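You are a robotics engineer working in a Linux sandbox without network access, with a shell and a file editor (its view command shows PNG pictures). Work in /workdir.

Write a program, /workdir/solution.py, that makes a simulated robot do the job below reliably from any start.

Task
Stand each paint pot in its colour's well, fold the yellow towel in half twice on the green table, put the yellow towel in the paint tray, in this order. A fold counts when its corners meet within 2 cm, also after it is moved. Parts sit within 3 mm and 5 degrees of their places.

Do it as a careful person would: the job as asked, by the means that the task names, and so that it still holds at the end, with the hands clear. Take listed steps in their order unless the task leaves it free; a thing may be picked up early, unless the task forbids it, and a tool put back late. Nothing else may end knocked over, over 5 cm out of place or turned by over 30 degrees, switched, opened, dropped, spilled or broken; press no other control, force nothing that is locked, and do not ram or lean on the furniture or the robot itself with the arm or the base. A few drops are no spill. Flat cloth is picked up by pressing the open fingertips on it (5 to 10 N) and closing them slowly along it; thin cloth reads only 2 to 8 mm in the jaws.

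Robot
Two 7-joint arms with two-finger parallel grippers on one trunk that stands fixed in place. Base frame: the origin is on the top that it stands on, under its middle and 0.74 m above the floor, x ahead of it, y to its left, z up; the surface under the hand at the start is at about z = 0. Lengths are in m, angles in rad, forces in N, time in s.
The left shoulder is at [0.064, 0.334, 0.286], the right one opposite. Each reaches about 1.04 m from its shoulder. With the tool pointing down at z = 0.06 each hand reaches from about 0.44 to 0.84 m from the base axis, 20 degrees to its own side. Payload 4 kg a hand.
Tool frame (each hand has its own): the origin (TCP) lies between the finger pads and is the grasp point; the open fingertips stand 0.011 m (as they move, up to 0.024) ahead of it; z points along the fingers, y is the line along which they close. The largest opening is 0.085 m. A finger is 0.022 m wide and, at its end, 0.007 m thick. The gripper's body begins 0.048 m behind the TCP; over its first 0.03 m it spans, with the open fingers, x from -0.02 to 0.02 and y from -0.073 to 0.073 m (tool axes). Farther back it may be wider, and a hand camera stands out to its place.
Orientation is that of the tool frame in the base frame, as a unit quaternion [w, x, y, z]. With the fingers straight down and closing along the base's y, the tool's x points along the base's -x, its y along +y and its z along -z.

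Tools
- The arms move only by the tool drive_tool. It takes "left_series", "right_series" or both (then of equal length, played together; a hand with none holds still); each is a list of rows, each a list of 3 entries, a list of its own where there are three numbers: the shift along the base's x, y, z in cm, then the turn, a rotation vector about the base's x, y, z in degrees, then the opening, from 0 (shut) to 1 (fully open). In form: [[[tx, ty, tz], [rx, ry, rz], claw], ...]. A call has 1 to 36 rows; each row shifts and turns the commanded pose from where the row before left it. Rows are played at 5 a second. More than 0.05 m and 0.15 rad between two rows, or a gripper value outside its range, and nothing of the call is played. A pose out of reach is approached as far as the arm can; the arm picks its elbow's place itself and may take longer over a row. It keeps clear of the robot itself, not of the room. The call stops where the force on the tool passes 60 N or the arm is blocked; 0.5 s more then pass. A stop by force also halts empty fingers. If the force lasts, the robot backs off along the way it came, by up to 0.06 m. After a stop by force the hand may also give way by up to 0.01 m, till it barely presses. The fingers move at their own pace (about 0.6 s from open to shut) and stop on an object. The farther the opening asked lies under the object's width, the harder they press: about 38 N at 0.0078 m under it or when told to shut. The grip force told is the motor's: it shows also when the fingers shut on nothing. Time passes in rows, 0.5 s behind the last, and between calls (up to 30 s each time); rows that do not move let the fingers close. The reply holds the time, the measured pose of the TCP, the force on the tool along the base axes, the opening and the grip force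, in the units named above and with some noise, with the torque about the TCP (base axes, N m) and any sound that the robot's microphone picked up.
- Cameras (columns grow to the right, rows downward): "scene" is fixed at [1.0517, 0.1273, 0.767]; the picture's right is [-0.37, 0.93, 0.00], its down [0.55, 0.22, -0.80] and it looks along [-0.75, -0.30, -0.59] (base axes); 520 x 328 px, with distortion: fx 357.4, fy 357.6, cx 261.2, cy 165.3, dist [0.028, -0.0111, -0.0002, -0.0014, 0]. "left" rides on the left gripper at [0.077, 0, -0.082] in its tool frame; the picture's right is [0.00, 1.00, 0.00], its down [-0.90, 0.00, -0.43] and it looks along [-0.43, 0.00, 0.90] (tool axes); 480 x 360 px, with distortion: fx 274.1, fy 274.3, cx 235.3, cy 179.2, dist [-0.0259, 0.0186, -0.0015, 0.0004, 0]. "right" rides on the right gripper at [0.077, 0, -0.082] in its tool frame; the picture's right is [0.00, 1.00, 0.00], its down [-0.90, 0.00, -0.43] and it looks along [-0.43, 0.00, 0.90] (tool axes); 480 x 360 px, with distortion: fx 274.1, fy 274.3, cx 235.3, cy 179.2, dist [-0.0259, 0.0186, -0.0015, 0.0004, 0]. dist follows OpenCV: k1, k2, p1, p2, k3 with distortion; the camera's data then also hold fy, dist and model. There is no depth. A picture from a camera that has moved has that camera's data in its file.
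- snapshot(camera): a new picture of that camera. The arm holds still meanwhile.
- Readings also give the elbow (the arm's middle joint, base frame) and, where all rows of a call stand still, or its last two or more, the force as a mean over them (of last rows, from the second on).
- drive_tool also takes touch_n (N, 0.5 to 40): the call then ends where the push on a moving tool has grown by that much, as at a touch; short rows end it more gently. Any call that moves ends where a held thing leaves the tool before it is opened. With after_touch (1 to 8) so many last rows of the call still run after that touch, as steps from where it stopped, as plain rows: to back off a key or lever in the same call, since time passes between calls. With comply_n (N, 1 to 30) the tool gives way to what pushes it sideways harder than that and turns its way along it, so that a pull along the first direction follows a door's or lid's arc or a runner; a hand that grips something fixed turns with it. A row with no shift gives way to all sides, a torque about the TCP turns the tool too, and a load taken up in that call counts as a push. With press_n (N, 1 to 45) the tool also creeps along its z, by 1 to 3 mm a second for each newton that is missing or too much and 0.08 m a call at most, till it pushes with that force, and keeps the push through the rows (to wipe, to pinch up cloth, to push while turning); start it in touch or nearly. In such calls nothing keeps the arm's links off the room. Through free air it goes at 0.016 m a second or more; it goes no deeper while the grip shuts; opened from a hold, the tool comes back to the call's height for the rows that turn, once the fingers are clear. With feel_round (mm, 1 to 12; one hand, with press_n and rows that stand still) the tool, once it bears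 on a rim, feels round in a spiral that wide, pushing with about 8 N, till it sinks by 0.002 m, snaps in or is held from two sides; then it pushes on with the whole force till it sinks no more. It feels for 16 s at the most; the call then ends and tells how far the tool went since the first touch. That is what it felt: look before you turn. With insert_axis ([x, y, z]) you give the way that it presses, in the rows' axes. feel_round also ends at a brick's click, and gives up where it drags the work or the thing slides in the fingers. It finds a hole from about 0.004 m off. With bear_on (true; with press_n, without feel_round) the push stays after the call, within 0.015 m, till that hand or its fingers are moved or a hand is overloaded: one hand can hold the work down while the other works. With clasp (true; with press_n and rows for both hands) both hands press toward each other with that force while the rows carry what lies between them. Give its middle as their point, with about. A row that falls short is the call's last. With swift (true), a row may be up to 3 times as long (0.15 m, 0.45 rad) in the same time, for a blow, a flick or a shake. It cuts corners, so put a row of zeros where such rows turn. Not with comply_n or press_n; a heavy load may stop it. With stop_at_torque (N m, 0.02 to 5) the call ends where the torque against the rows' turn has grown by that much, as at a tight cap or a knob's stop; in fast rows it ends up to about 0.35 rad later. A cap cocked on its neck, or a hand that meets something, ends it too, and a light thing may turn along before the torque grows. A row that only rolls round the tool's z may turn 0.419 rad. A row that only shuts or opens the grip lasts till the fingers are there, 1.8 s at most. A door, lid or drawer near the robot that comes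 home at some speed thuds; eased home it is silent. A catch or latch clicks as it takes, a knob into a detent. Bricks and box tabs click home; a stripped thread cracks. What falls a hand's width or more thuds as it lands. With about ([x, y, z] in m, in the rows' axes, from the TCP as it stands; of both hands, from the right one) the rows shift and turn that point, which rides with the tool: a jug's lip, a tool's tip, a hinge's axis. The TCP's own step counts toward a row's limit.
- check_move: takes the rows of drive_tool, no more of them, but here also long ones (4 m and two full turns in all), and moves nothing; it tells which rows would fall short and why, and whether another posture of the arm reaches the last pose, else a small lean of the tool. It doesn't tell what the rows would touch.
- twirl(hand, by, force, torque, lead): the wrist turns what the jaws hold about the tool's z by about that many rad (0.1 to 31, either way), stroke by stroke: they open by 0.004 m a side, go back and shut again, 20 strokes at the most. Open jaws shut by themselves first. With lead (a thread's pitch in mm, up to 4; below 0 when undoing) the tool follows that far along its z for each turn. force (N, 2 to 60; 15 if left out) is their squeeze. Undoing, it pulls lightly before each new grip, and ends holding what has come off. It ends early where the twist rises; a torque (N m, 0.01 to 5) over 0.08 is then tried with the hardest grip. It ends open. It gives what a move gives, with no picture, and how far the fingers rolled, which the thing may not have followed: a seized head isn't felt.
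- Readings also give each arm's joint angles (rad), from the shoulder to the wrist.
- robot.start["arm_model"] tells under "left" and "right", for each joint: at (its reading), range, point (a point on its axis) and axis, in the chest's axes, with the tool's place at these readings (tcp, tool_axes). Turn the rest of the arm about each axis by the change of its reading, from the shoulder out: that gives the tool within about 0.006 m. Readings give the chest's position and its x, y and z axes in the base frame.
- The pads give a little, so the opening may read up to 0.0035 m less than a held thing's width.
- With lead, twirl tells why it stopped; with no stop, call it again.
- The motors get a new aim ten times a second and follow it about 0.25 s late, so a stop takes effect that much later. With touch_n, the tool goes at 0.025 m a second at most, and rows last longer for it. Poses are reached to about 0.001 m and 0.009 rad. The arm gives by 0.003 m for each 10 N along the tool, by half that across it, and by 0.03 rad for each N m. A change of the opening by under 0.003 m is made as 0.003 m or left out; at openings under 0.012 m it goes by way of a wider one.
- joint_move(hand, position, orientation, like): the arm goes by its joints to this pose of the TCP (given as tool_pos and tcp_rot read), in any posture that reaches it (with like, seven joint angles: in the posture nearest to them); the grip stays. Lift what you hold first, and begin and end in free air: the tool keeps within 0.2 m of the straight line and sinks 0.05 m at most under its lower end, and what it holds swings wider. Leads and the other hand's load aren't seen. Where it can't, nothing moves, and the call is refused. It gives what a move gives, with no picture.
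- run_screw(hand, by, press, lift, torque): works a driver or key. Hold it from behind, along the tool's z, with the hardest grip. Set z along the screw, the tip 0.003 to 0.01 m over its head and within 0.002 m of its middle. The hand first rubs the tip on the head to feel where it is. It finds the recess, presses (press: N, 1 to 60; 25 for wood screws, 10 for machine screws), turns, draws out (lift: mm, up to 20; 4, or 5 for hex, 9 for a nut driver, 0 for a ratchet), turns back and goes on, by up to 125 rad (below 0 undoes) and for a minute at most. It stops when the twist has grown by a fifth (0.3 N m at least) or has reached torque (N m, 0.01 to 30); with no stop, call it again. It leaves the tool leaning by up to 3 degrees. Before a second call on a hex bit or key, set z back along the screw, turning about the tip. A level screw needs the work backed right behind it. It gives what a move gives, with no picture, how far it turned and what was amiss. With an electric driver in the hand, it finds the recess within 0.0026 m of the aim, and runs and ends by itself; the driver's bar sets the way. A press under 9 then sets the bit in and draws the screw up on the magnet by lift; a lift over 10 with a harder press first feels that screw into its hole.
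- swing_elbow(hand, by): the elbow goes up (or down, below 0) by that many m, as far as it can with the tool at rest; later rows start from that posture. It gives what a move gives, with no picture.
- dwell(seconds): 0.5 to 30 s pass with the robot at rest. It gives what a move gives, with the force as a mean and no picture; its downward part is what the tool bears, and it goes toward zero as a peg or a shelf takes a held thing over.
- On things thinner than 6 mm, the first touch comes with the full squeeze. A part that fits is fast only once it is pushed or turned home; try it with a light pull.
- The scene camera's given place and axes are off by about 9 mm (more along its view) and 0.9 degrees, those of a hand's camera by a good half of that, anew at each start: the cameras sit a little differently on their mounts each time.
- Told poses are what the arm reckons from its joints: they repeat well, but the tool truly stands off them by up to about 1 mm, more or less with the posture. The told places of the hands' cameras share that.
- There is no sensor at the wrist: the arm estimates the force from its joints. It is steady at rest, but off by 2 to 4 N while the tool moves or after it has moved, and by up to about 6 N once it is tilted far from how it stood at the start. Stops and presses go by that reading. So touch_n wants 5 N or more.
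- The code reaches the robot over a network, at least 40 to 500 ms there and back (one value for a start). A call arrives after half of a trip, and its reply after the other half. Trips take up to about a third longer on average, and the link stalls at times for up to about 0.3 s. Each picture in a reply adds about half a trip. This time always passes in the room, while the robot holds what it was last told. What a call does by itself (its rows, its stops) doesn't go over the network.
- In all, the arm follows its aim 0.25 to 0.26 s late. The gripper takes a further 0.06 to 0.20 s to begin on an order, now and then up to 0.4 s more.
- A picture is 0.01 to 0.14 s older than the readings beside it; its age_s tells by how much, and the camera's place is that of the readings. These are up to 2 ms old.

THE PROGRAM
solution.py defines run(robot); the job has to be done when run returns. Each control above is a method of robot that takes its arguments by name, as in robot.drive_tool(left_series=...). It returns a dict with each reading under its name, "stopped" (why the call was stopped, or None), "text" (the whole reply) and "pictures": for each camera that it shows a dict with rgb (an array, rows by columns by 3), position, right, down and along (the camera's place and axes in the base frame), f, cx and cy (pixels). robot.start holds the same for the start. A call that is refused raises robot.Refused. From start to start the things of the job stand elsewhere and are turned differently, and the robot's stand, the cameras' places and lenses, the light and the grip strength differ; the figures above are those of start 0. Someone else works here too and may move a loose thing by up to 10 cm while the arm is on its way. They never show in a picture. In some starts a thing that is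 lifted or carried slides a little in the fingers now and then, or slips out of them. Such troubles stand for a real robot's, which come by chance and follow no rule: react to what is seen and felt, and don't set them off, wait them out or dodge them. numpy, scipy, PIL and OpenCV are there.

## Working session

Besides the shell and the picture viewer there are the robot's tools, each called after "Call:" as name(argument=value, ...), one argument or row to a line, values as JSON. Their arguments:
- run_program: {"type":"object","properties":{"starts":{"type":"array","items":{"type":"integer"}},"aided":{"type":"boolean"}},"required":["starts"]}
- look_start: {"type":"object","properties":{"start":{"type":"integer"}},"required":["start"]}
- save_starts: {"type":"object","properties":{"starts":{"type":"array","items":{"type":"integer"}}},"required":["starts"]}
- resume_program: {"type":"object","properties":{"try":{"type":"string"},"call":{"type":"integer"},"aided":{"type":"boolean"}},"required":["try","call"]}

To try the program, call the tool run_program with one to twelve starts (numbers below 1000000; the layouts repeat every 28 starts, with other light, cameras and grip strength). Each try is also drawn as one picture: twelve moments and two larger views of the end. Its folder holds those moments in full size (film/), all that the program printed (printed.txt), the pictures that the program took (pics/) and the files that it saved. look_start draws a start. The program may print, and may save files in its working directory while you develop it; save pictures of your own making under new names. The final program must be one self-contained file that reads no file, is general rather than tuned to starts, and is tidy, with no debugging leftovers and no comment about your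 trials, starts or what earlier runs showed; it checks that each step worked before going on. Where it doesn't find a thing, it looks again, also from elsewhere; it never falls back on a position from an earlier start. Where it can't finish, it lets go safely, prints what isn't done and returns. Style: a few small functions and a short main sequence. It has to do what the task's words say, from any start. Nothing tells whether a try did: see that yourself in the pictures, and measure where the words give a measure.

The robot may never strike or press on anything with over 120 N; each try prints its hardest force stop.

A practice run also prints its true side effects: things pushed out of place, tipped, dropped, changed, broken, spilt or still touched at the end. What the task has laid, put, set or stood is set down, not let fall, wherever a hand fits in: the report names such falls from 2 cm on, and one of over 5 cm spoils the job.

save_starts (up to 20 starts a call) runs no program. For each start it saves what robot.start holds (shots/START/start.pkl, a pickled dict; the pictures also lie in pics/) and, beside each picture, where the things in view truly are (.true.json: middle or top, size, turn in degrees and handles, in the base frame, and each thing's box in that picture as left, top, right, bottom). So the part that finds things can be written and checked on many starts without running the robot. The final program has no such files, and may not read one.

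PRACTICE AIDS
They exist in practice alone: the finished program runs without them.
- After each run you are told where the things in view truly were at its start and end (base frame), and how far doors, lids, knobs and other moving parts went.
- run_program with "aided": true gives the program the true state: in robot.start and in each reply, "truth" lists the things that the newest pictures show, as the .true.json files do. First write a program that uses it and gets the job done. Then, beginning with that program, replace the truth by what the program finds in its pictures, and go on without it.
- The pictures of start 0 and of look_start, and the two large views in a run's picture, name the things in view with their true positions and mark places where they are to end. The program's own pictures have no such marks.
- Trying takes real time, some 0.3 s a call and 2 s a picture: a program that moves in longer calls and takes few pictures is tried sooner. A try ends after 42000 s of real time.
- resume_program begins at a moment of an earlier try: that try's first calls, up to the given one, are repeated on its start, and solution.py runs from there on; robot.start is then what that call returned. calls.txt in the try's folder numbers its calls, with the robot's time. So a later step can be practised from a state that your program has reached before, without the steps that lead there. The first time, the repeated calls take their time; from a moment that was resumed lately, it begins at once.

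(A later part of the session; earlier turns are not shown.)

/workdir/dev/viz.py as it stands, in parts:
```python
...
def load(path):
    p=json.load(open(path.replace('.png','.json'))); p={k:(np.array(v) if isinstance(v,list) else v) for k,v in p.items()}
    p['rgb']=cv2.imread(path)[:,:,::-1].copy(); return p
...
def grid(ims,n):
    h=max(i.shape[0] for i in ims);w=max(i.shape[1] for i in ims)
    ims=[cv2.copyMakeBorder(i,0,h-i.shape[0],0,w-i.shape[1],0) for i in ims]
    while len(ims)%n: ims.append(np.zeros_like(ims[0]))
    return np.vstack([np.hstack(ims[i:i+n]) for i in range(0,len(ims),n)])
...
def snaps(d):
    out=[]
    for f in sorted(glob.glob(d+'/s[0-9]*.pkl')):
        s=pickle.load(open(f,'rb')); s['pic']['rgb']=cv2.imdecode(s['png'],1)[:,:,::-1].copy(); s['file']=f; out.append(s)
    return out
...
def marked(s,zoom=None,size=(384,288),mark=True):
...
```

View /workdir/viz/a.png

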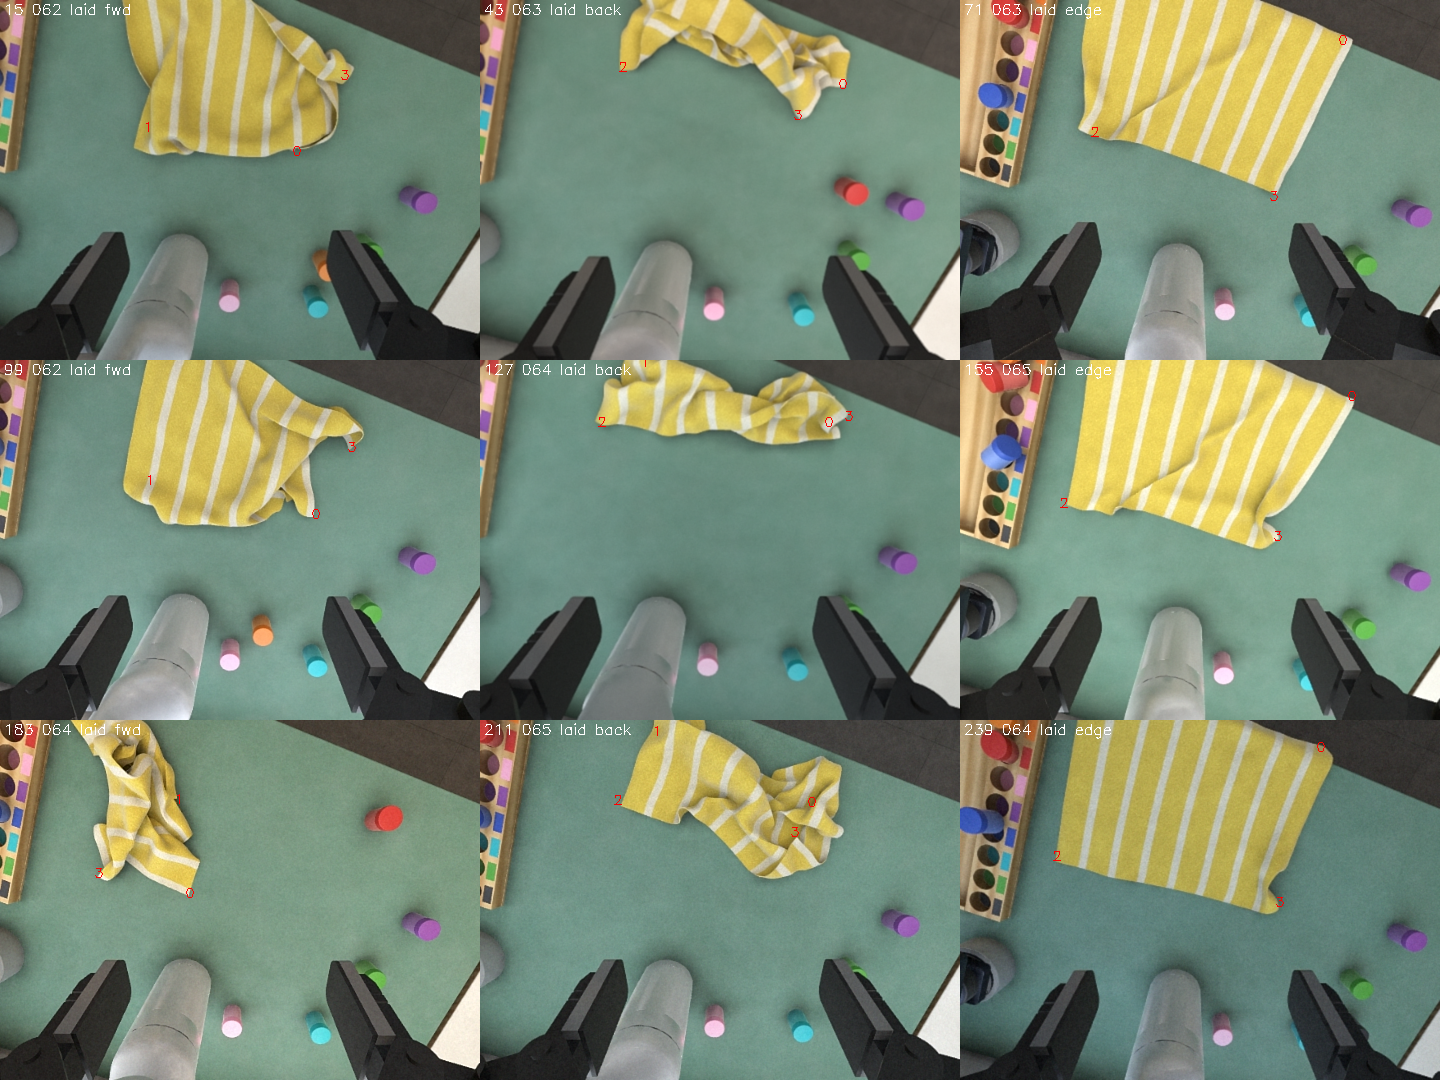

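```bash
cd /workdir && for st in 43 267 183; do echo == $st; sed -n '/^GAP first right/,/^look/p' runs/008_start$st/log.txt | cut -c1-260 | grep -v "snap"; done; echo == 71;  sed -n '/^pinch left/,/^look/p' runs/008_start71/log.txt | cut -c1-200 | grep -v snap
```

```text
== 43
GAP first right 0.4 0.0021
room [-0.007, -0.007]
tight left [  0.3514  -0.1657   0.2571 106.4104   0.    ] -0.006544474096581982 0.010808880336193582
tight right [  0.2777  -0.3328   0.2571 209.2632   6.1187] -0.006544474096581982 -0.0015455580844345321
[54] t=134.1 r=943 L 16  [0.3282, -0.2035, 0.3466] F [-0.8, -0.5, -1.5] gap 0.0027 q [1.0, 0.8, -0.2, 0.6, 0.1, 1.8, -0.0]  
[54] t=134.1 r=943 R 16  [0.3304, -0.4557, 0.3483] F [-0.3, -0.4, 0.4] gap 0.0021 q [1.3, -0.4, 1.2, 1.8, 0.4, 1.5, 1.0]  
room [0.014, 0.033]
[55] t=135.5 r=956 L 8 {'touch_n': 5} [0.3285, -0.1941, 0.3473] F [0.1, -1.2, -0.1] gap 0.0024 q [1.0, 0.7, -0.2, 0.7, 0.1, 1.7, -0.0] stopped in row 2 (right hand): the force on the tool changed by as much as was asked; the commanded pose now l 
[55] t=135.5 r=956 R 8 {'touch_n': 5} [0.3313, -0.4655, 0.3485] F [-0.5, -1.6, -0.1] gap 0.0021 q [1.3, -0.4, 1.2, 1.8, 0.4, 1.5, 1.0] stopped in row 2 (right hand): the force on the tool changed by as much as was asked; the commanded pose now l 
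stretch stopped in row 2 (right hand): the force on the tool changed by as much as was asked; the commanded pose now lies on the row's line, as far along as the tool got
TOWEL hang [[0.323, -0.48, 0.099], [0.38, -0.206, 0.044], [0.279, -0.161, 0.297], [0.333, -0.484, 0.296]] open 0.14 top 0.336 sides [0.285 0.276 0.327 0.197] diag [0.378 0.378] {'centre': [0.345, -0.331, 0.209]}
width 0.27140000000000003
room [-0.02, -0.009]
tight left [  0.4346  -0.1941   0.3493 116.3856   0.0881] -0.02 -0.02
tight right [  0.21    -0.4655   0.04   243.3081   0.    ] -0.009081888060805024 -0.009081888060805024
[57] t=137.9 r=981 L 17  [0.4158, -0.1936, 0.3485] F [-0.5, -1.5, -0.2] gap 0.0024 q [1.0, 1.0, -0.1, 0.1, 0.1, 2.1, 0.1]  ['row 3 (row 3: joint 6 at its end (1 is at the shoulder); short by 0.019 m and 0.0 rad)']
[57] t=137.9 r=981 R 17  [0.4344, -0.4658, 0.3504] F [-0.6, 0.9, 0.8] gap 0.0021 q [1.8, -0.5, 1.7, 1.5, 0.5, 1.6, 1.0]  ['row 3 (row 3: joint 6 at its end (1 is at the shoulder); short by 0.019 m and 0.0 rad)']
lay left hand out of reach, approached as far as the arm can
TOWEL laid held [[0.426, -0.481, 0.101], [0.46, -0.214, 0.044], [0.364, -0.162, 0.3], [0.436, -0.484, 0.298]] open 0.15 top 0.338 sides [0.275 0.278 0.33  0.197] diag [0.381 0.371] {'centre': [0.438, -0.332, 0.211]}
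[59] t=139.2 r=993 L 1  [0.4159, -0.1936, 0.3484] F [-0.6, -0.1, -0.1] gap 0.0423 q [1.0, 1.0, -0.1, 0.1, 0.1, 2.1, 0.1]  
[59] t=139.2 r=993 R 1  [0.4344, -0.4659, 0.3503] F [-1.0, -0.2, 1.1] gap 0.042 q [1.8, -0.5, 1.7, 1.5, 0.5, 1.6, 1.0]  
room [0.006, 0.033]
[60] t=141.3 r=999 L 6  [0.416, -0.1928, 0.1396] F [-0.4, 0.5, 0.4] gap 0.0423 q [0.9, 0.9, -0.2, 1.0, 0.1, 1.3, 0.1]  
[60] t=141.3 r=999 R 6  [0.4335, -0.4655, 0.1392] F [0.9, -1.9, 1.5] gap 0.042 q [2.0, -0.7, 2.0, 1.9, 0.8, 1.0, 0.7]  
[61] t=147.4 r=1013 L 27  [0.2334, 0.537, 0.2795] F [0.2, -0.5, -0.1] gap 0.0423 q [-0.4, -0.1, 0.5, 2.0, 0.0, 1.2, -0.0]  
[62] t=149.9 r=1019 R 7  [0.2712, -0.347, 0.3428] F [-0.4, -2.3, 0.8] gap 0.0852 q [0.8, -0.5, 0.5, 2.1, 0.3, 1.3, -0.0]  
look None
== 267
GAP first right 0.85 0.0036
room [-0.098, -0.098]
tight left [ 0.3763 -0.1229  0.1549 82.7034  0.    ] -0.09751787677468877 0.010808880336193582
tight right [  0.29    -0.1777   0.1549 217.4214 -13.4122] -0.09751787677468877 0.009023876095563764
[55] t=142.5 r=991 L 36  [0.3853, -0.1264, 0.1333] F [18.1, -32.3, -2.7] gap 0.0104 q [0.7, 0.8, -0.4, 1.2, 0.3, 1.2, 0.4]  ['row 12 (row 12: the arm would meet the other arm; short by 0.006 m and 0.122 rad)']
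[55] t=142.5 r=991 R 36  [0.2812, -0.123, 0.133] F [-18.2, 33.0, 4.7] gap 0.0044 q [0.9, 0.4, -0.1, 2.1, 0.4, 0.9, 0.4]  ['row 12 (row 12: the arm would meet the other arm; short by 0.006 m and 0.122 rad)']
room [-0.075, -0.075]
tight left [ 0.3724 -0.1272  0.184  81.36   -1.5721] -0.07456683603657345 0.02136791603489746
tight right [  0.2926  -0.2183   0.1838 247.6166 -13.0639] -0.07456683603657345 0.021487277360598186
[56] t=143.4 r=1004 L 36 {'touch_n': 5} [0.3853, -0.1263, 0.1333] F [17.7, -32.4, -3.2] gap 0.0104 q [0.7, 0.8, -0.4, 1.2, 0.3, 1.2, 0.4]  ['row 1 (row 1: the arm would meet the other arm; short by 0.005 m and 0.035 rad)', 'row 1 (row 1: the arm would meet the
[56] t=143.4 r=1004 R 36 {'touch_n': 5} [0.2813, -0.1228, 0.133] F [-17.5, 33.2, 4.9] gap 0.0044 q [0.9, 0.4, -0.1, 2.1, 0.4, 0.9, 0.4]  ['row 1 (row 1: the arm would meet the other arm; short by 0.005 m and 0.035 rad)', 'row 1 (row 1: the arm would meet the o
stretch left hand out of reach, approached as far as the arm can
TOWEL hang [[0.208, -0.277, 0.002], [0.347, -0.221, 0.001], [0.375, -0.061, 0.129], [0.285, -0.091, 0.095]] open 0.21 top 0.158 sides [0.15  0.207 0.101 0.222] diag [0.301 0.172] {'centre': [0.328, -0.173, 0.063]}
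width -0.0034999999999999892
room [-0.127, -0.127]
tight left [ 0.203  -0.1263  0.3449 65.0994 -0.1421] -0.12734543816484475 0.02502265830584061
tight right [  0.1961  -0.1228   0.3449 164.5704  -1.137 ] -0.12734543816484475 0.021302466463996125
== 183
GAP first right 0.7 0.0025
room [-0.057, -0.057]
tight left [ 0.3768 -0.1199  0.1514 82.7339 -0.1856] -0.0572637960367575 0.010808880336193582
tight right [  0.2752  -0.173    0.1514 208.5507  -7.4926] -0.0572637960367575 0.011675898725432546
[55] t=150.9 r=1035 L 36  [0.3804, -0.1131, 0.1347] F [1.0, -0.1, 1.1] gap 0.004 q [0.8, 0.7, -0.3, 1.4, 0.2, 1.0, 0.6] stopped in row 14 (left hand): the arm was blocked (arm near the other arm); the commanded pose is now the mea 
[55] t=150.9 r=1035 R 36  [0.2706, -0.1457, 0.1325] F [1.9, 0.5, -0.7] gap 0.0025 q [1.7, 0.6, 1.3, 2.2, -0.6, 1.0, 1.2] stopped in row 14 (left hand): the arm was blocked (arm near the other arm); the commanded pose is now the mea 
room [-0.059, -0.059]
tight left [ 0.3681 -0.1172  0.1873 79.2891 -0.1341] -0.05891108773101813 0.02136791603489746
tight right [  0.2851  -0.2396   0.1857 221.742   -6.3708] -0.05891108773101813 0.016383813701502787
[56] t=152.5 r=1056 L 36 {'touch_n': 5} [0.3793, -0.1145, 0.14] F [0.0, 0.2, 0.2] gap 0.004 q [0.8, 0.7, -0.3, 1.4, 0.2, 1.1, 0.6] stopped in row 2 (right hand): the force on the tool changed by as much as was asked (hand on the other arm);  
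[56] t=152.5 r=1056 R 36 {'touch_n': 5} [0.2718, -0.1541, 0.1371] F [2.2, 0.3, 0.6] gap 0.0025 q [1.7, 0.6, 1.3, 2.2, -0.5, 1.0, 1.1] stopped in row 2 (right hand): the force on the tool changed by as much as was asked (hand on the other arm);  
stretch stopped in row 2 (right hand): the force on the tool changed by as much as was asked (hand on the other arm); the commanded pose now lies on the row's line, as far along as the tool got
TOWEL hang [[0.212, -0.291, 0.002], [0.345, -0.227, 0.001], [0.384, -0.058, 0.072], [0.276, -0.121, 0.125]] open 0.22 top 0.158 sides [0.148 0.187 0.136 0.219] diag [0.298 0.177] {'centre': [0.324, -0.18, 0.062]}
width 0.03959999999999998
room [-0.09, -0.09]
tight left [ 0.19   -0.1145  0.36   63.2254  0.    ] -0.09040000000000001 0.025831417757567095
tight right [  0.19    -0.1541   0.36   136.758    0.    ] -0.09040000000000001 0.018459308273000873
[58] t=154.3 r=1082 L 27  [0.3782, -0.1137, 0.1428] F [3.2, -1.6, 0.7] gap 0.004 q [0.8, 0.7, -0.3, 1.4, 0.2, 1.1, 0.6]  ['row 1 (row 1: the arm would meet the other arm; short by 0.018 m and 0.017 rad)']
[58] t=154.3 r=1082 R 27  [0.2651, -0.1539, 0.1528] F [-3.2, 0.8, -0.1] gap 0.0025 q [1.8, 0.5, 1.4, 2.2, -0.5, 1.0, 1.0]  ['row 1 (row 1: the arm would meet the other arm; short by 0.018 m and 0.017 rad)']
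lay left hand out of reach, approached as far as the arm can
TOWEL laid held [[0.209, -0.29, 0.002], [0.345, -0.227, 0.001], [0.382, -0.057, 0.074], [0.274, -0.123, 0.14]] open 0.23 top 0.161 sides [0.15  0.189 0.143 0.226] diag [0.299 0.188] {'centre': [0.322, -0.179, 0.066]}
[60] t=156.4 r=1105 L 1  [0.3785, -0.1134, 0.1425] F [5.1, -2.8, 0.2] gap 0.0428 q [0.8, 0.7, -0.3, 1.4, 0.2, 1.1, 0.6]  
[60] t=156.4 r=1105 R 1  [0.2646, -0.1537, 0.1524] F [-4.6, 1.6, 1.4] gap 0.0424 q [1.8, 0.5, 1.4, 2.2, -0.5, 1.0, 1.0]  
room [-0.042, -0.042]
tight left [ 0.3782 -0.1137  0.14   83.9214 -0.3743] -0.04156654534514627 0.04861972721674422
tight right [  0.2651  -0.1539   0.14   239.2957  -7.693 ] -0.04156654534514627 0.017392099147221514
[61] t=157.8 r=1110 L 1  [0.378, -0.1134, 0.1419] F [1.3, -0.7, 0.3] gap 0.0428 q [0.8, 0.7, -0.2, 1.4, 0.2, 1.1, 0.6] stopped in row 1 (left hand): the arm was blocked (hand on the other arm); the commanded pose is now the measu 
[61] t=157.8 r=1110 R 1  [0.2647, -0.1538, 0.1519] F [-1.2, -1.0, 0.9] gap 0.0424 q [1.8, 0.5, 1.4, 2.2, -0.5, 1.0, 1.0] stopped in row 1 (left hand): the arm was blocked (hand on the other arm); the commanded pose is now the measu 
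[62] t=163.4 r=1124 L 23  [0.2341, 0.537, 0.2811] F [1.7, -0.2, 0.5] gap 0.0428 q [-0.3, -0.1, 0.5, 2.0, 0.1, 1.2, -0.1]  
[63] t=166.0 r=1131 R 7  [0.2721, -0.3468, 0.3437] F [-0.4, 1.1, -2.1] gap 0.0851 q [1.9, 0.5, 2.8, 2.1, -0.4, 1.5, 1.2]  
look None
== 71
pinch left [ 0.254  -0.098   0.0238 88.2643  0.    ] op 0.4 7 0.06 1.0 None
[47] t=103.0 r=480 L 3 {'touch_n': 6} [0.2546, -0.0979, 0.0248] F [1.0, 0.8, -0.3] gap 0.0344 q [1.2, 0.8, 0.1, 1.8, -0.1, 0.6, 0.5] stopped in row 3 (left hand): the force on the tool changed by as m
[48] t=109.8 r=616 L 12 {'press_n': 7} [0.2557, -0.0984, 0.0254] F [1.6, 1.3, 7.4] gap 0.0019 q [1.2, 0.8, 0.1, 1.8, -0.1, 0.6, 0.5]  
GAP first left 0.4 0.0019
[49] t=112.1 r=654 L 4  [0.3879, -0.0988, 0.0552] F [2.1, 1.0, -0.6] gap 0.0019 q [1.0, 0.8, 0.1, 1.5, -0.1, 0.8, 0.7]  
TOWEL  [[0.213, -0.322, 0.001], [0.322, -0.234, 0.001], [0.39, -0.055, 0.001], [0.148, -0.094, 0.001]] open 0.34 top 0.061 sides [0.14  0.191 0.245 0.237] diag [0.32  0.223] {'centre': [0.291, -0.179,
[51] t=118.6 r=768 R 19  [0.1733, -0.1081, 0.0389] F [-0.1, 1.5, -0.7] gap 0.0337 q [1.1, 0.5, -0.3, 2.4, 0.7, 0.4, -2.9]  
pinch right [  0.1739  -0.1078   0.0254 129.2725  10.    ] op 0.4 7 0.06 1.0 None
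[52] t=120.1 r=799 R 3 {'touch_n': 6} [0.1725, -0.1085, 0.026] F [-0.2, 0.8, 1.9] gap 0.0337 q [1.1, 0.6, -0.2, 2.4, 0.7, 0.4, -2.9] stopped in row 3 (right hand): the force on the tool changed by as 
[53] t=129.0 r=902 R 12 {'press_n': 7} [0.1729, -0.1083, 0.0273] F [1.3, -0.8, 7.3] gap 0.0056 q [1.2, 0.6, -0.2, 2.4, 0.7, 0.3, -2.9]  
GAP first right 0.4 0.0056
room [-0.001, -0.001]
tight left [  0.3589  -0.1194   0.22   102.4487  -0.081 ] -0.0006808409003000778 0.019795758383715223
tight right [  0.2515  -0.2541   0.22   176.463    4.9263] -0.0006808409003000778 0.003332028350656117
[54] t=134.3 r=963 L 14  [0.3318, -0.1453, 0.351] F [1.7, 2.7, -2.0] gap 0.0019 q [1.1, 0.6, 0.2, 0.9, -0.1, 1.7, 0.1]  
[54] t=134.3 r=963 R 14  [0.3302, -0.3947, 0.3485] F [0.0, -0.6, -0.4] gap 0.0019 q [1.2, -0.3, 1.1, 1.8, 0.3, 1.5, 0.6]  
room [0.021, 0.032]
[55] t=135.8 r=978 L 8 {'touch_n': 5} [0.3309, -0.1355, 0.3504] F [0.1, 1.4, 0.4] gap 0.0019 q [1.1, 0.6, 0.2, 0.9, -0.1, 1.6, 0.1] stopped in row 2 (left hand): the force on the tool changed by as mu
[55] t=135.8 r=978 R 8 {'touch_n': 5} [0.3303, -0.4051, 0.3481] F [0.3, 2.0, -0.3] gap 0.0019 q [1.2, -0.4, 1.1, 1.8, 0.3, 1.5, 0.6] stopped in row 2 (left hand): the force on the tool changed by as m
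stretch stopped in row 2 (left hand): the force on the tool changed by as much as was asked; the commanded pose now lies on the row's line, as far along as the tool got
TOWEL hang [[0.323, -0.436, 0.049], [0.375, -0.168, 0.057], [0.292, -0.104, 0.292], [0.314, -0.422, 0.333]] open 0.12 top 0.35 sides [0.273 0.257 0.321 0.284] diag [0.413 0.38 ] {'centre': [0.333, -0.
width 0.2696
room [0.001, -0.009]
tight right [  0.25    -0.4051   0.04   223.5442   0.    ] -0.00872575256310323 -0.00872575256310323
[57] t=141.5 r=1039 L 20  [0.2503, -0.1347, 0.0406] F [1.9, -0.2, -2.5] gap 0.0019 q [1.3, 0.8, 0.2, 1.7, -0.2, 0.7, 0.1]  ['row 20 (row 20: joint 4 at its end (1 is at the shoulder); short by 0.036 m
[57] t=141.5 r=1039 R 20  [0.2868, -0.4048, 0.0441] F [0.5, 1.8, -0.9] gap 0.0019 q [2.3, -0.5, 2.6, 2.5, 1.0, 0.3, 0.1]  ['row 20 (row 20: joint 4 at its end (1 is at the shoulder); short by 0.036 m 
lay right hand out of reach, approached as far as the arm can
TOWEL laid held [[0.508, -0.451, -0.037], [0.517, -0.067, -0.007], [0.246, -0.131, 0.001], [0.27, -0.422, 0.029]] open 0.81 top 0.04 sides [0.385 0.279 0.293 0.249] diag [0.415 0.434] {'centre': [0.38
[59] t=143.2 r=1055 L 1  [0.2505, -0.1348, 0.0407] F [2.3, 0.3, -1.7] gap 0.0425 q [1.3, 0.8, 0.2, 1.7, -0.2, 0.7, 0.1]  
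[59] t=143.2 r=1055 R 1  [0.2872, -0.405, 0.0439] F [0.7, 0.2, -0.9] gap 0.0422 q [2.4, -0.5, 2.8, 2.5, 0.9, 0.2, 0.3]  
room [0.033, 0.001]
[60] t=145.4 r=1063 L 3  [0.2506, -0.1344, 0.1399] F [1.2, 2.1, -1.4] gap 0.0425 q [1.3, 0.6, 0.2, 1.6, -0.1, 1.0, 0.0]  
[60] t=145.4 r=1063 R 3  [0.2868, -0.4055, 0.1398] F [1.5, -0.7, -1.0] gap 0.0422 q [1.9, -0.2, 2.1, 2.4, 0.3, 0.6, 0.8]  
[61] t=151.0 r=1075 L 24  [0.234, 0.5365, 0.2787] F [1.5, 3.2, -0.8] gap 0.0425 q [0.2, -0.1, 1.0, 2.0, 0.1, 1.2, -0.1]  
[62] t=153.3 r=1081 R 6  [0.2726, -0.2875, 0.344] F [-0.7, 0.4, 0.1] gap 0.0851 q [1.9, 0.7, 2.7, 2.1, -0.5, 1.6, 1.2]  
look None
```

```bash
cd /workdir && cat > /tmp/v.py <<'E'
import sys; sys.path.insert(0,'dev')
from viz import *
ims=[]
for st in (71,239):
    S=snaps('runs/008_start%d'%st)
    for s in S:
        if s['tag'].startswith('pinched') or s['tag']=='after': ims.append(marked(s,size=(360,270)))
cv2.imwrite('viz/a.png',grid(ims,4))
E
python3 /tmp/v.py; grep -hE "^SURVEY|^TOWEL  " runs/008_start{71,239}/log.txt | cut -c1-150
```

```text
TOWEL  [[0.212, -0.323, 0.001], [0.312, -0.217, 0.001], [0.255, -0.065, 0.001], [0.129, -0.248, 0.001]] open 0.29 top 0.072 sides [0.146 0.162 0.222 0
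TOWEL  [[0.213, -0.322, 0.001], [0.322, -0.234, 0.001], [0.39, -0.055, 0.001], [0.148, -0.094, 0.001]] open 0.34 top 0.061 sides [0.14  0.191 0.245 0.
SURVEY 0.45 90 7 0.12 1.0 tilt 0.0 gap 0.0022 0.0022 None
TOWEL  [[0.516, -0.442, -0.034], [0.518, -0.068, -0.007], [0.243, -0.13, 0.001], [0.248, -0.427, 0.002]] open 0.82 top 0.022 sides [0.375 0.282 0.297 
SURVEY 0.6 90 10 0.06 0.5 tilt -10.0 gap 0.007 0.0019 None
TOWEL  [[0.515, -0.442, -0.034], [0.512, -0.054, -0.001], [0.241, -0.124, 0.001], [0.247, -0.427, 0.002]] open 0.84 top 0.017 sides [0.389 0.28  0.303
SURVEY 0.9 0 7 0.06 1.0 tilt -17.0 gap 0.0129 0.0126 None
TOWEL  [[0.505, -0.457, 0.001], [0.517, -0.065, -0.006], [0.24, -0.12, 0.001], [0.287, -0.434, 0.004]] open 0.85 top 0.025 sides [0.392 0.282 0.318 0.
SURVEY 0.45 0 7 0.12 1.0 tilt 0.0 gap 0.0022 0.0022 None
TOWEL  [[0.518, -0.445, -0.01], [0.487, -0.069, 0.001], [0.259, -0.093, 0.001], [0.284, -0.433, 0.001]] open 0.82 top 0.029 sides [0.377 0.229 0.341 0
TOWEL  [[0.213, -0.323, 0.001], [0.312, -0.217, 0.001], [0.255, -0.065, 0.001], [0.13, -0.248, 0.001]] open 0.29 top 0.072 sides [0.145 0.162 0.222 0.
TOWEL  [[0.22, -0.313, 0.001], [0.338, -0.229, 0.001], [0.44, -0.056, 0.007], [0.214, -0.061, 0.001]] open 0.33 top 0.084 sides [0.145 0.201 0.226 0.2
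SURVEY 0.75 90 7 0.12 1.0 tilt 0.0 gap 0.0115 0.0115 None
TOWEL  [[0.511, -0.394, -0.022], [0.508, -0.066, 0.001], [0.218, -0.099, 0.001], [0.27, -0.427, 0.001]] open 0.81 top 0.031 sides [0.329 0.292 0.332 0
SURVEY 0.9 90 10 0.06 0.5 tilt -10.0 gap 0.0038 0.0019 None
TOWEL  [[0.511, -0.391, -0.025], [0.489, -0.038, 0.001], [0.223, -0.122, 0.001], [0.271, -0.429, 0.001]] open 0.79 top 0.032 sides [0.355 0.279 0.311 
SURVEY 0.6 0 7 0.06 1.0 tilt -10.0 gap 0.0026 0.0026 None
TOWEL  [[0.512, -0.404, -0.002], [0.495, -0.046, 0.001], [0.22, -0.121, 0.001], [0.298, -0.423, 0.001]] open 0.77 top 0.031 sides [0.358 0.285 0.312 0
SURVEY 0.75 0 7 0.12 1.0 tilt 0.0 gap 0.0029 0.0029 None
TOWEL  [[0.512, -0.398, -0.018], [0.482, -0.046, 0.001], [0.255, -0.099, 0.001], [0.283, -0.416, 0.001]] open 0.74 top 0.034 sides [0.354 0.233 0.318 
```

View /workdir/viz/a.png

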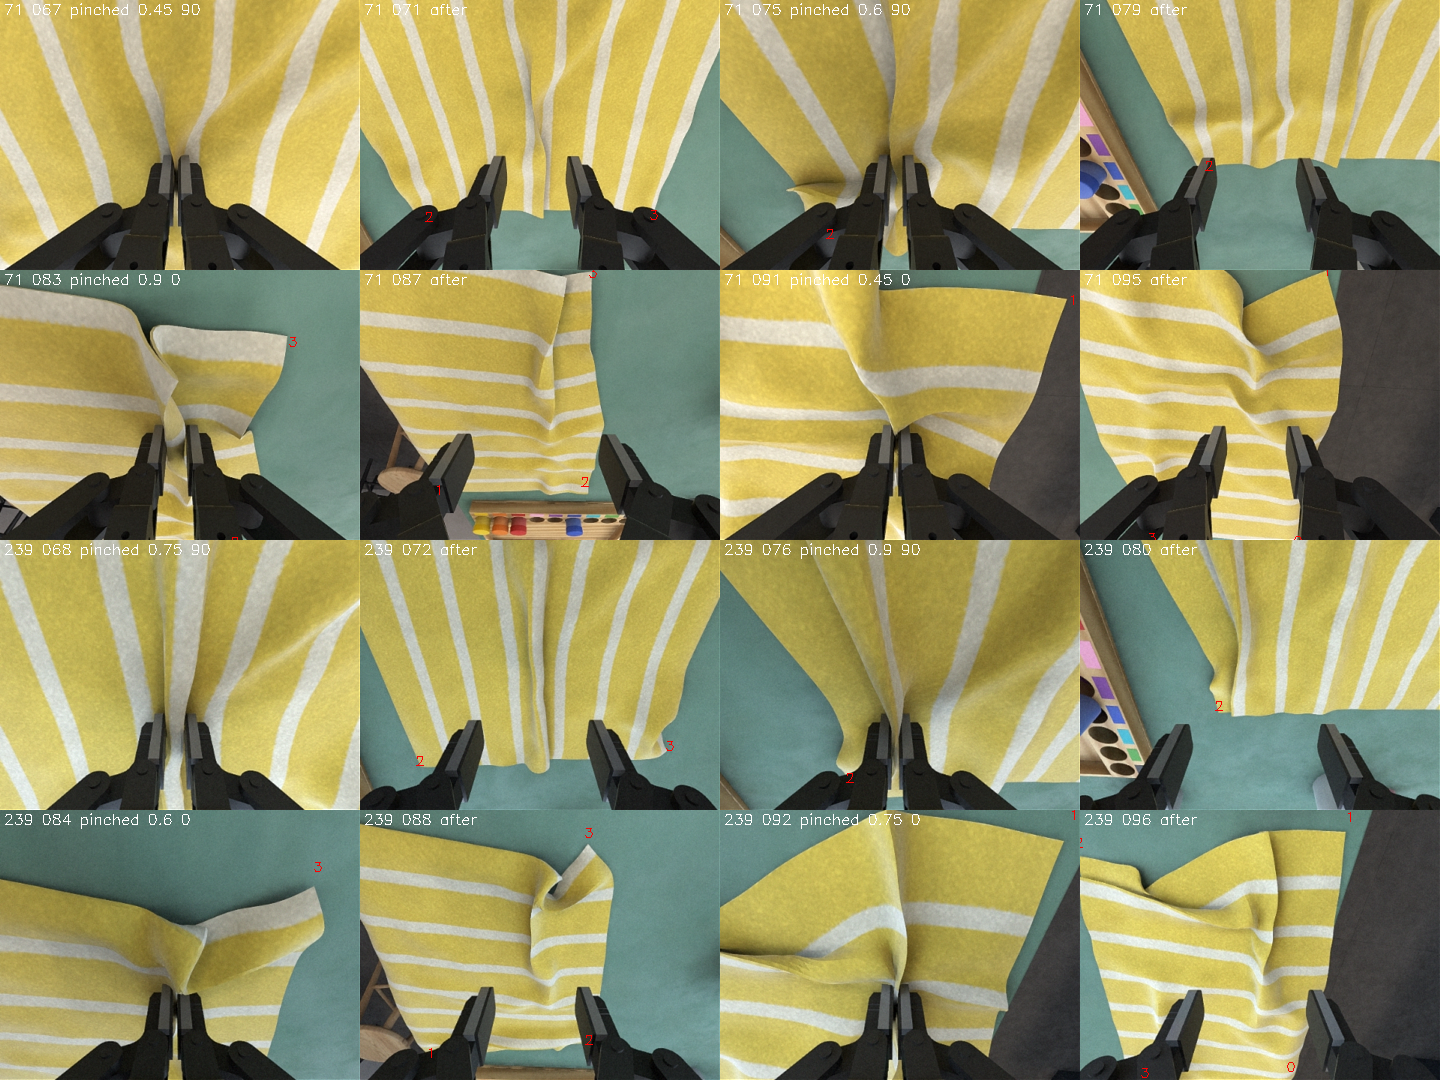

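```bash
cd /workdir
python3 - <<'E'
import json,glob,numpy as np
for n in range(28):
    T={}
    for f in glob.glob('/workdir/shots/%d/pics/*.true.json'%n):
        for t in json.load(open(f))['things']:
            if 'centre' in t: T[t['name']]=t
    tray=T['paint tray']['centre']
    if tray[0]>0.5: continue
    y0=tray[1]-0.136
    print(n,tray[1],[(round(t['centre'][0],2),round(t['centre'][1]-y0,2)) for k,t in T.items() if 'pot' in k and 0.17<t['centre'][0] and y0-0.50<t['centre'][1]<y0])
E
cd /workdir; for d in runs/008_start{15,43,99,183,295,323}; do python3 - $d <<'E'
import sys; sys.path.insert(0,'dev')
from viz import *
d=sys.argv[1]; names=['yellow','red','orange','blue']; i=0
for s in snaps(d):
    if s['tag']=='over pot':
        t=[t for t in s['truth'] if t['name']==names[i]+' paint pot']; i+=1
        print(d[-8:],names[i-1],t and np.round(np.array(t[0]['centre'][:2])-s['reading']['right_tool_pos'][:2],3),end=' | ')
print()
E
done
```

```text
0 0.11 [(0.41, -0.44), (0.23, -0.44), (0.46, -0.46), (0.4, -0.35)]
1 0.11 [(0.45, -0.41), (0.24, -0.5), (0.26, -0.36)]
2 0.51 [(0.2, -0.33)]
3 0.11 [(0.44, -0.46), (0.22, -0.4), (0.34, -0.38)]
4 0.11 [(0.37, -0.33), (0.36, -0.47), (0.45, -0.49), (0.3, -0.43)]
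5 0.11 [(0.26, -0.36), (0.37, -0.41)]
7 0.11 [(0.46, -0.38), (0.37, -0.33), (0.34, -0.44)]
8 0.51 [(0.36, -0.44), (0.4, -0.34), (0.33, -0.36)]
9 0.11 [(0.26, -0.38)]
10 0.11 [(0.45, -0.43), (0.34, -0.43)]
11 0.16 [(0.27, -0.44), (0.32, -0.38), (0.38, -0.4)]
13 0.16 [(0.37, -0.33), (0.36, -0.45), (0.29, -0.35)]
14 0.11 [(0.19, -0.4), (0.44, -0.37), (0.24, -0.5), (0.46, -0.44)]
15 0.11 [(0.32, -0.41), (0.34, -0.49)]
16 0.11 [(0.37, -0.34), (0.3, -0.38), (0.38, -0.43), (0.18, -0.41)]
17 0.11 [(0.43, -0.45), (0.39, -0.38), (0.22, -0.41)]
18 0.51 [(0.46, -0.36), (0.31, -0.38)]
19 0.51 [(0.35, -0.43), (0.21, -0.35), (0.42, -0.4)]
20 0.11 [(0.27, -0.41), (0.4, -0.34), (0.2, -0.4)]
21 0.51 [(0.18, -0.48), (0.46, -0.3), (0.39, -0.39), (0.42, -0.47), (0.23, -0.36)]
22 0.11 [(0.23, -0.38), (0.4, -0.38), (0.24, -0.44)]
23 0.51 [(0.38, -0.34), (0.27, -0.43), (0.44, -0.36)]
24 0.51 [(0.25, -0.42)]
25 0.11 [(0.21, -0.48), (0.41, -0.4), (0.45, -0.46)]
26 0.11 [(0.23, -0.39), (0.3, -0.45), (0.42, -0.34)]
27 0.11 [(0.41, -0.42)]
_start15 yellow [ 0.    -0.001] | _start15 red [ 0.001 -0.001] | _start15 orange [ 0.    -0.055] | _start15 blue [-0.  0.] | 
_start43 yellow [-0.    -0.001] | _start43 red [-0.045 -0.037] | _start43 orange [ 0. -0.] | _start43 blue [ 0.001 -0.   ] | 
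_start99 yellow [-0.001 -0.001] | _start99 red [ 0.    -0.001] | _start99 orange [-0.044  0.04 ] | _start99 blue [ 0.001 -0.   ] | 
start183 yellow [ 0.    -0.001] | start183 red [0.085 0.   ] | start183 orange [0. 0.] | start183 blue [0. 0.] | 
start295 yellow [-0.021 -0.057] | start295 red [0.    0.001] | start295 orange [ 0.001 -0.001] | start295 blue [0.001 0.   ] | 
start323 yellow [-0.    -0.001] | start323 red [0.001 0.   ] | start323 orange [ 0.001 -0.   ] | start323 blue [-0.    -0.001] | 
```

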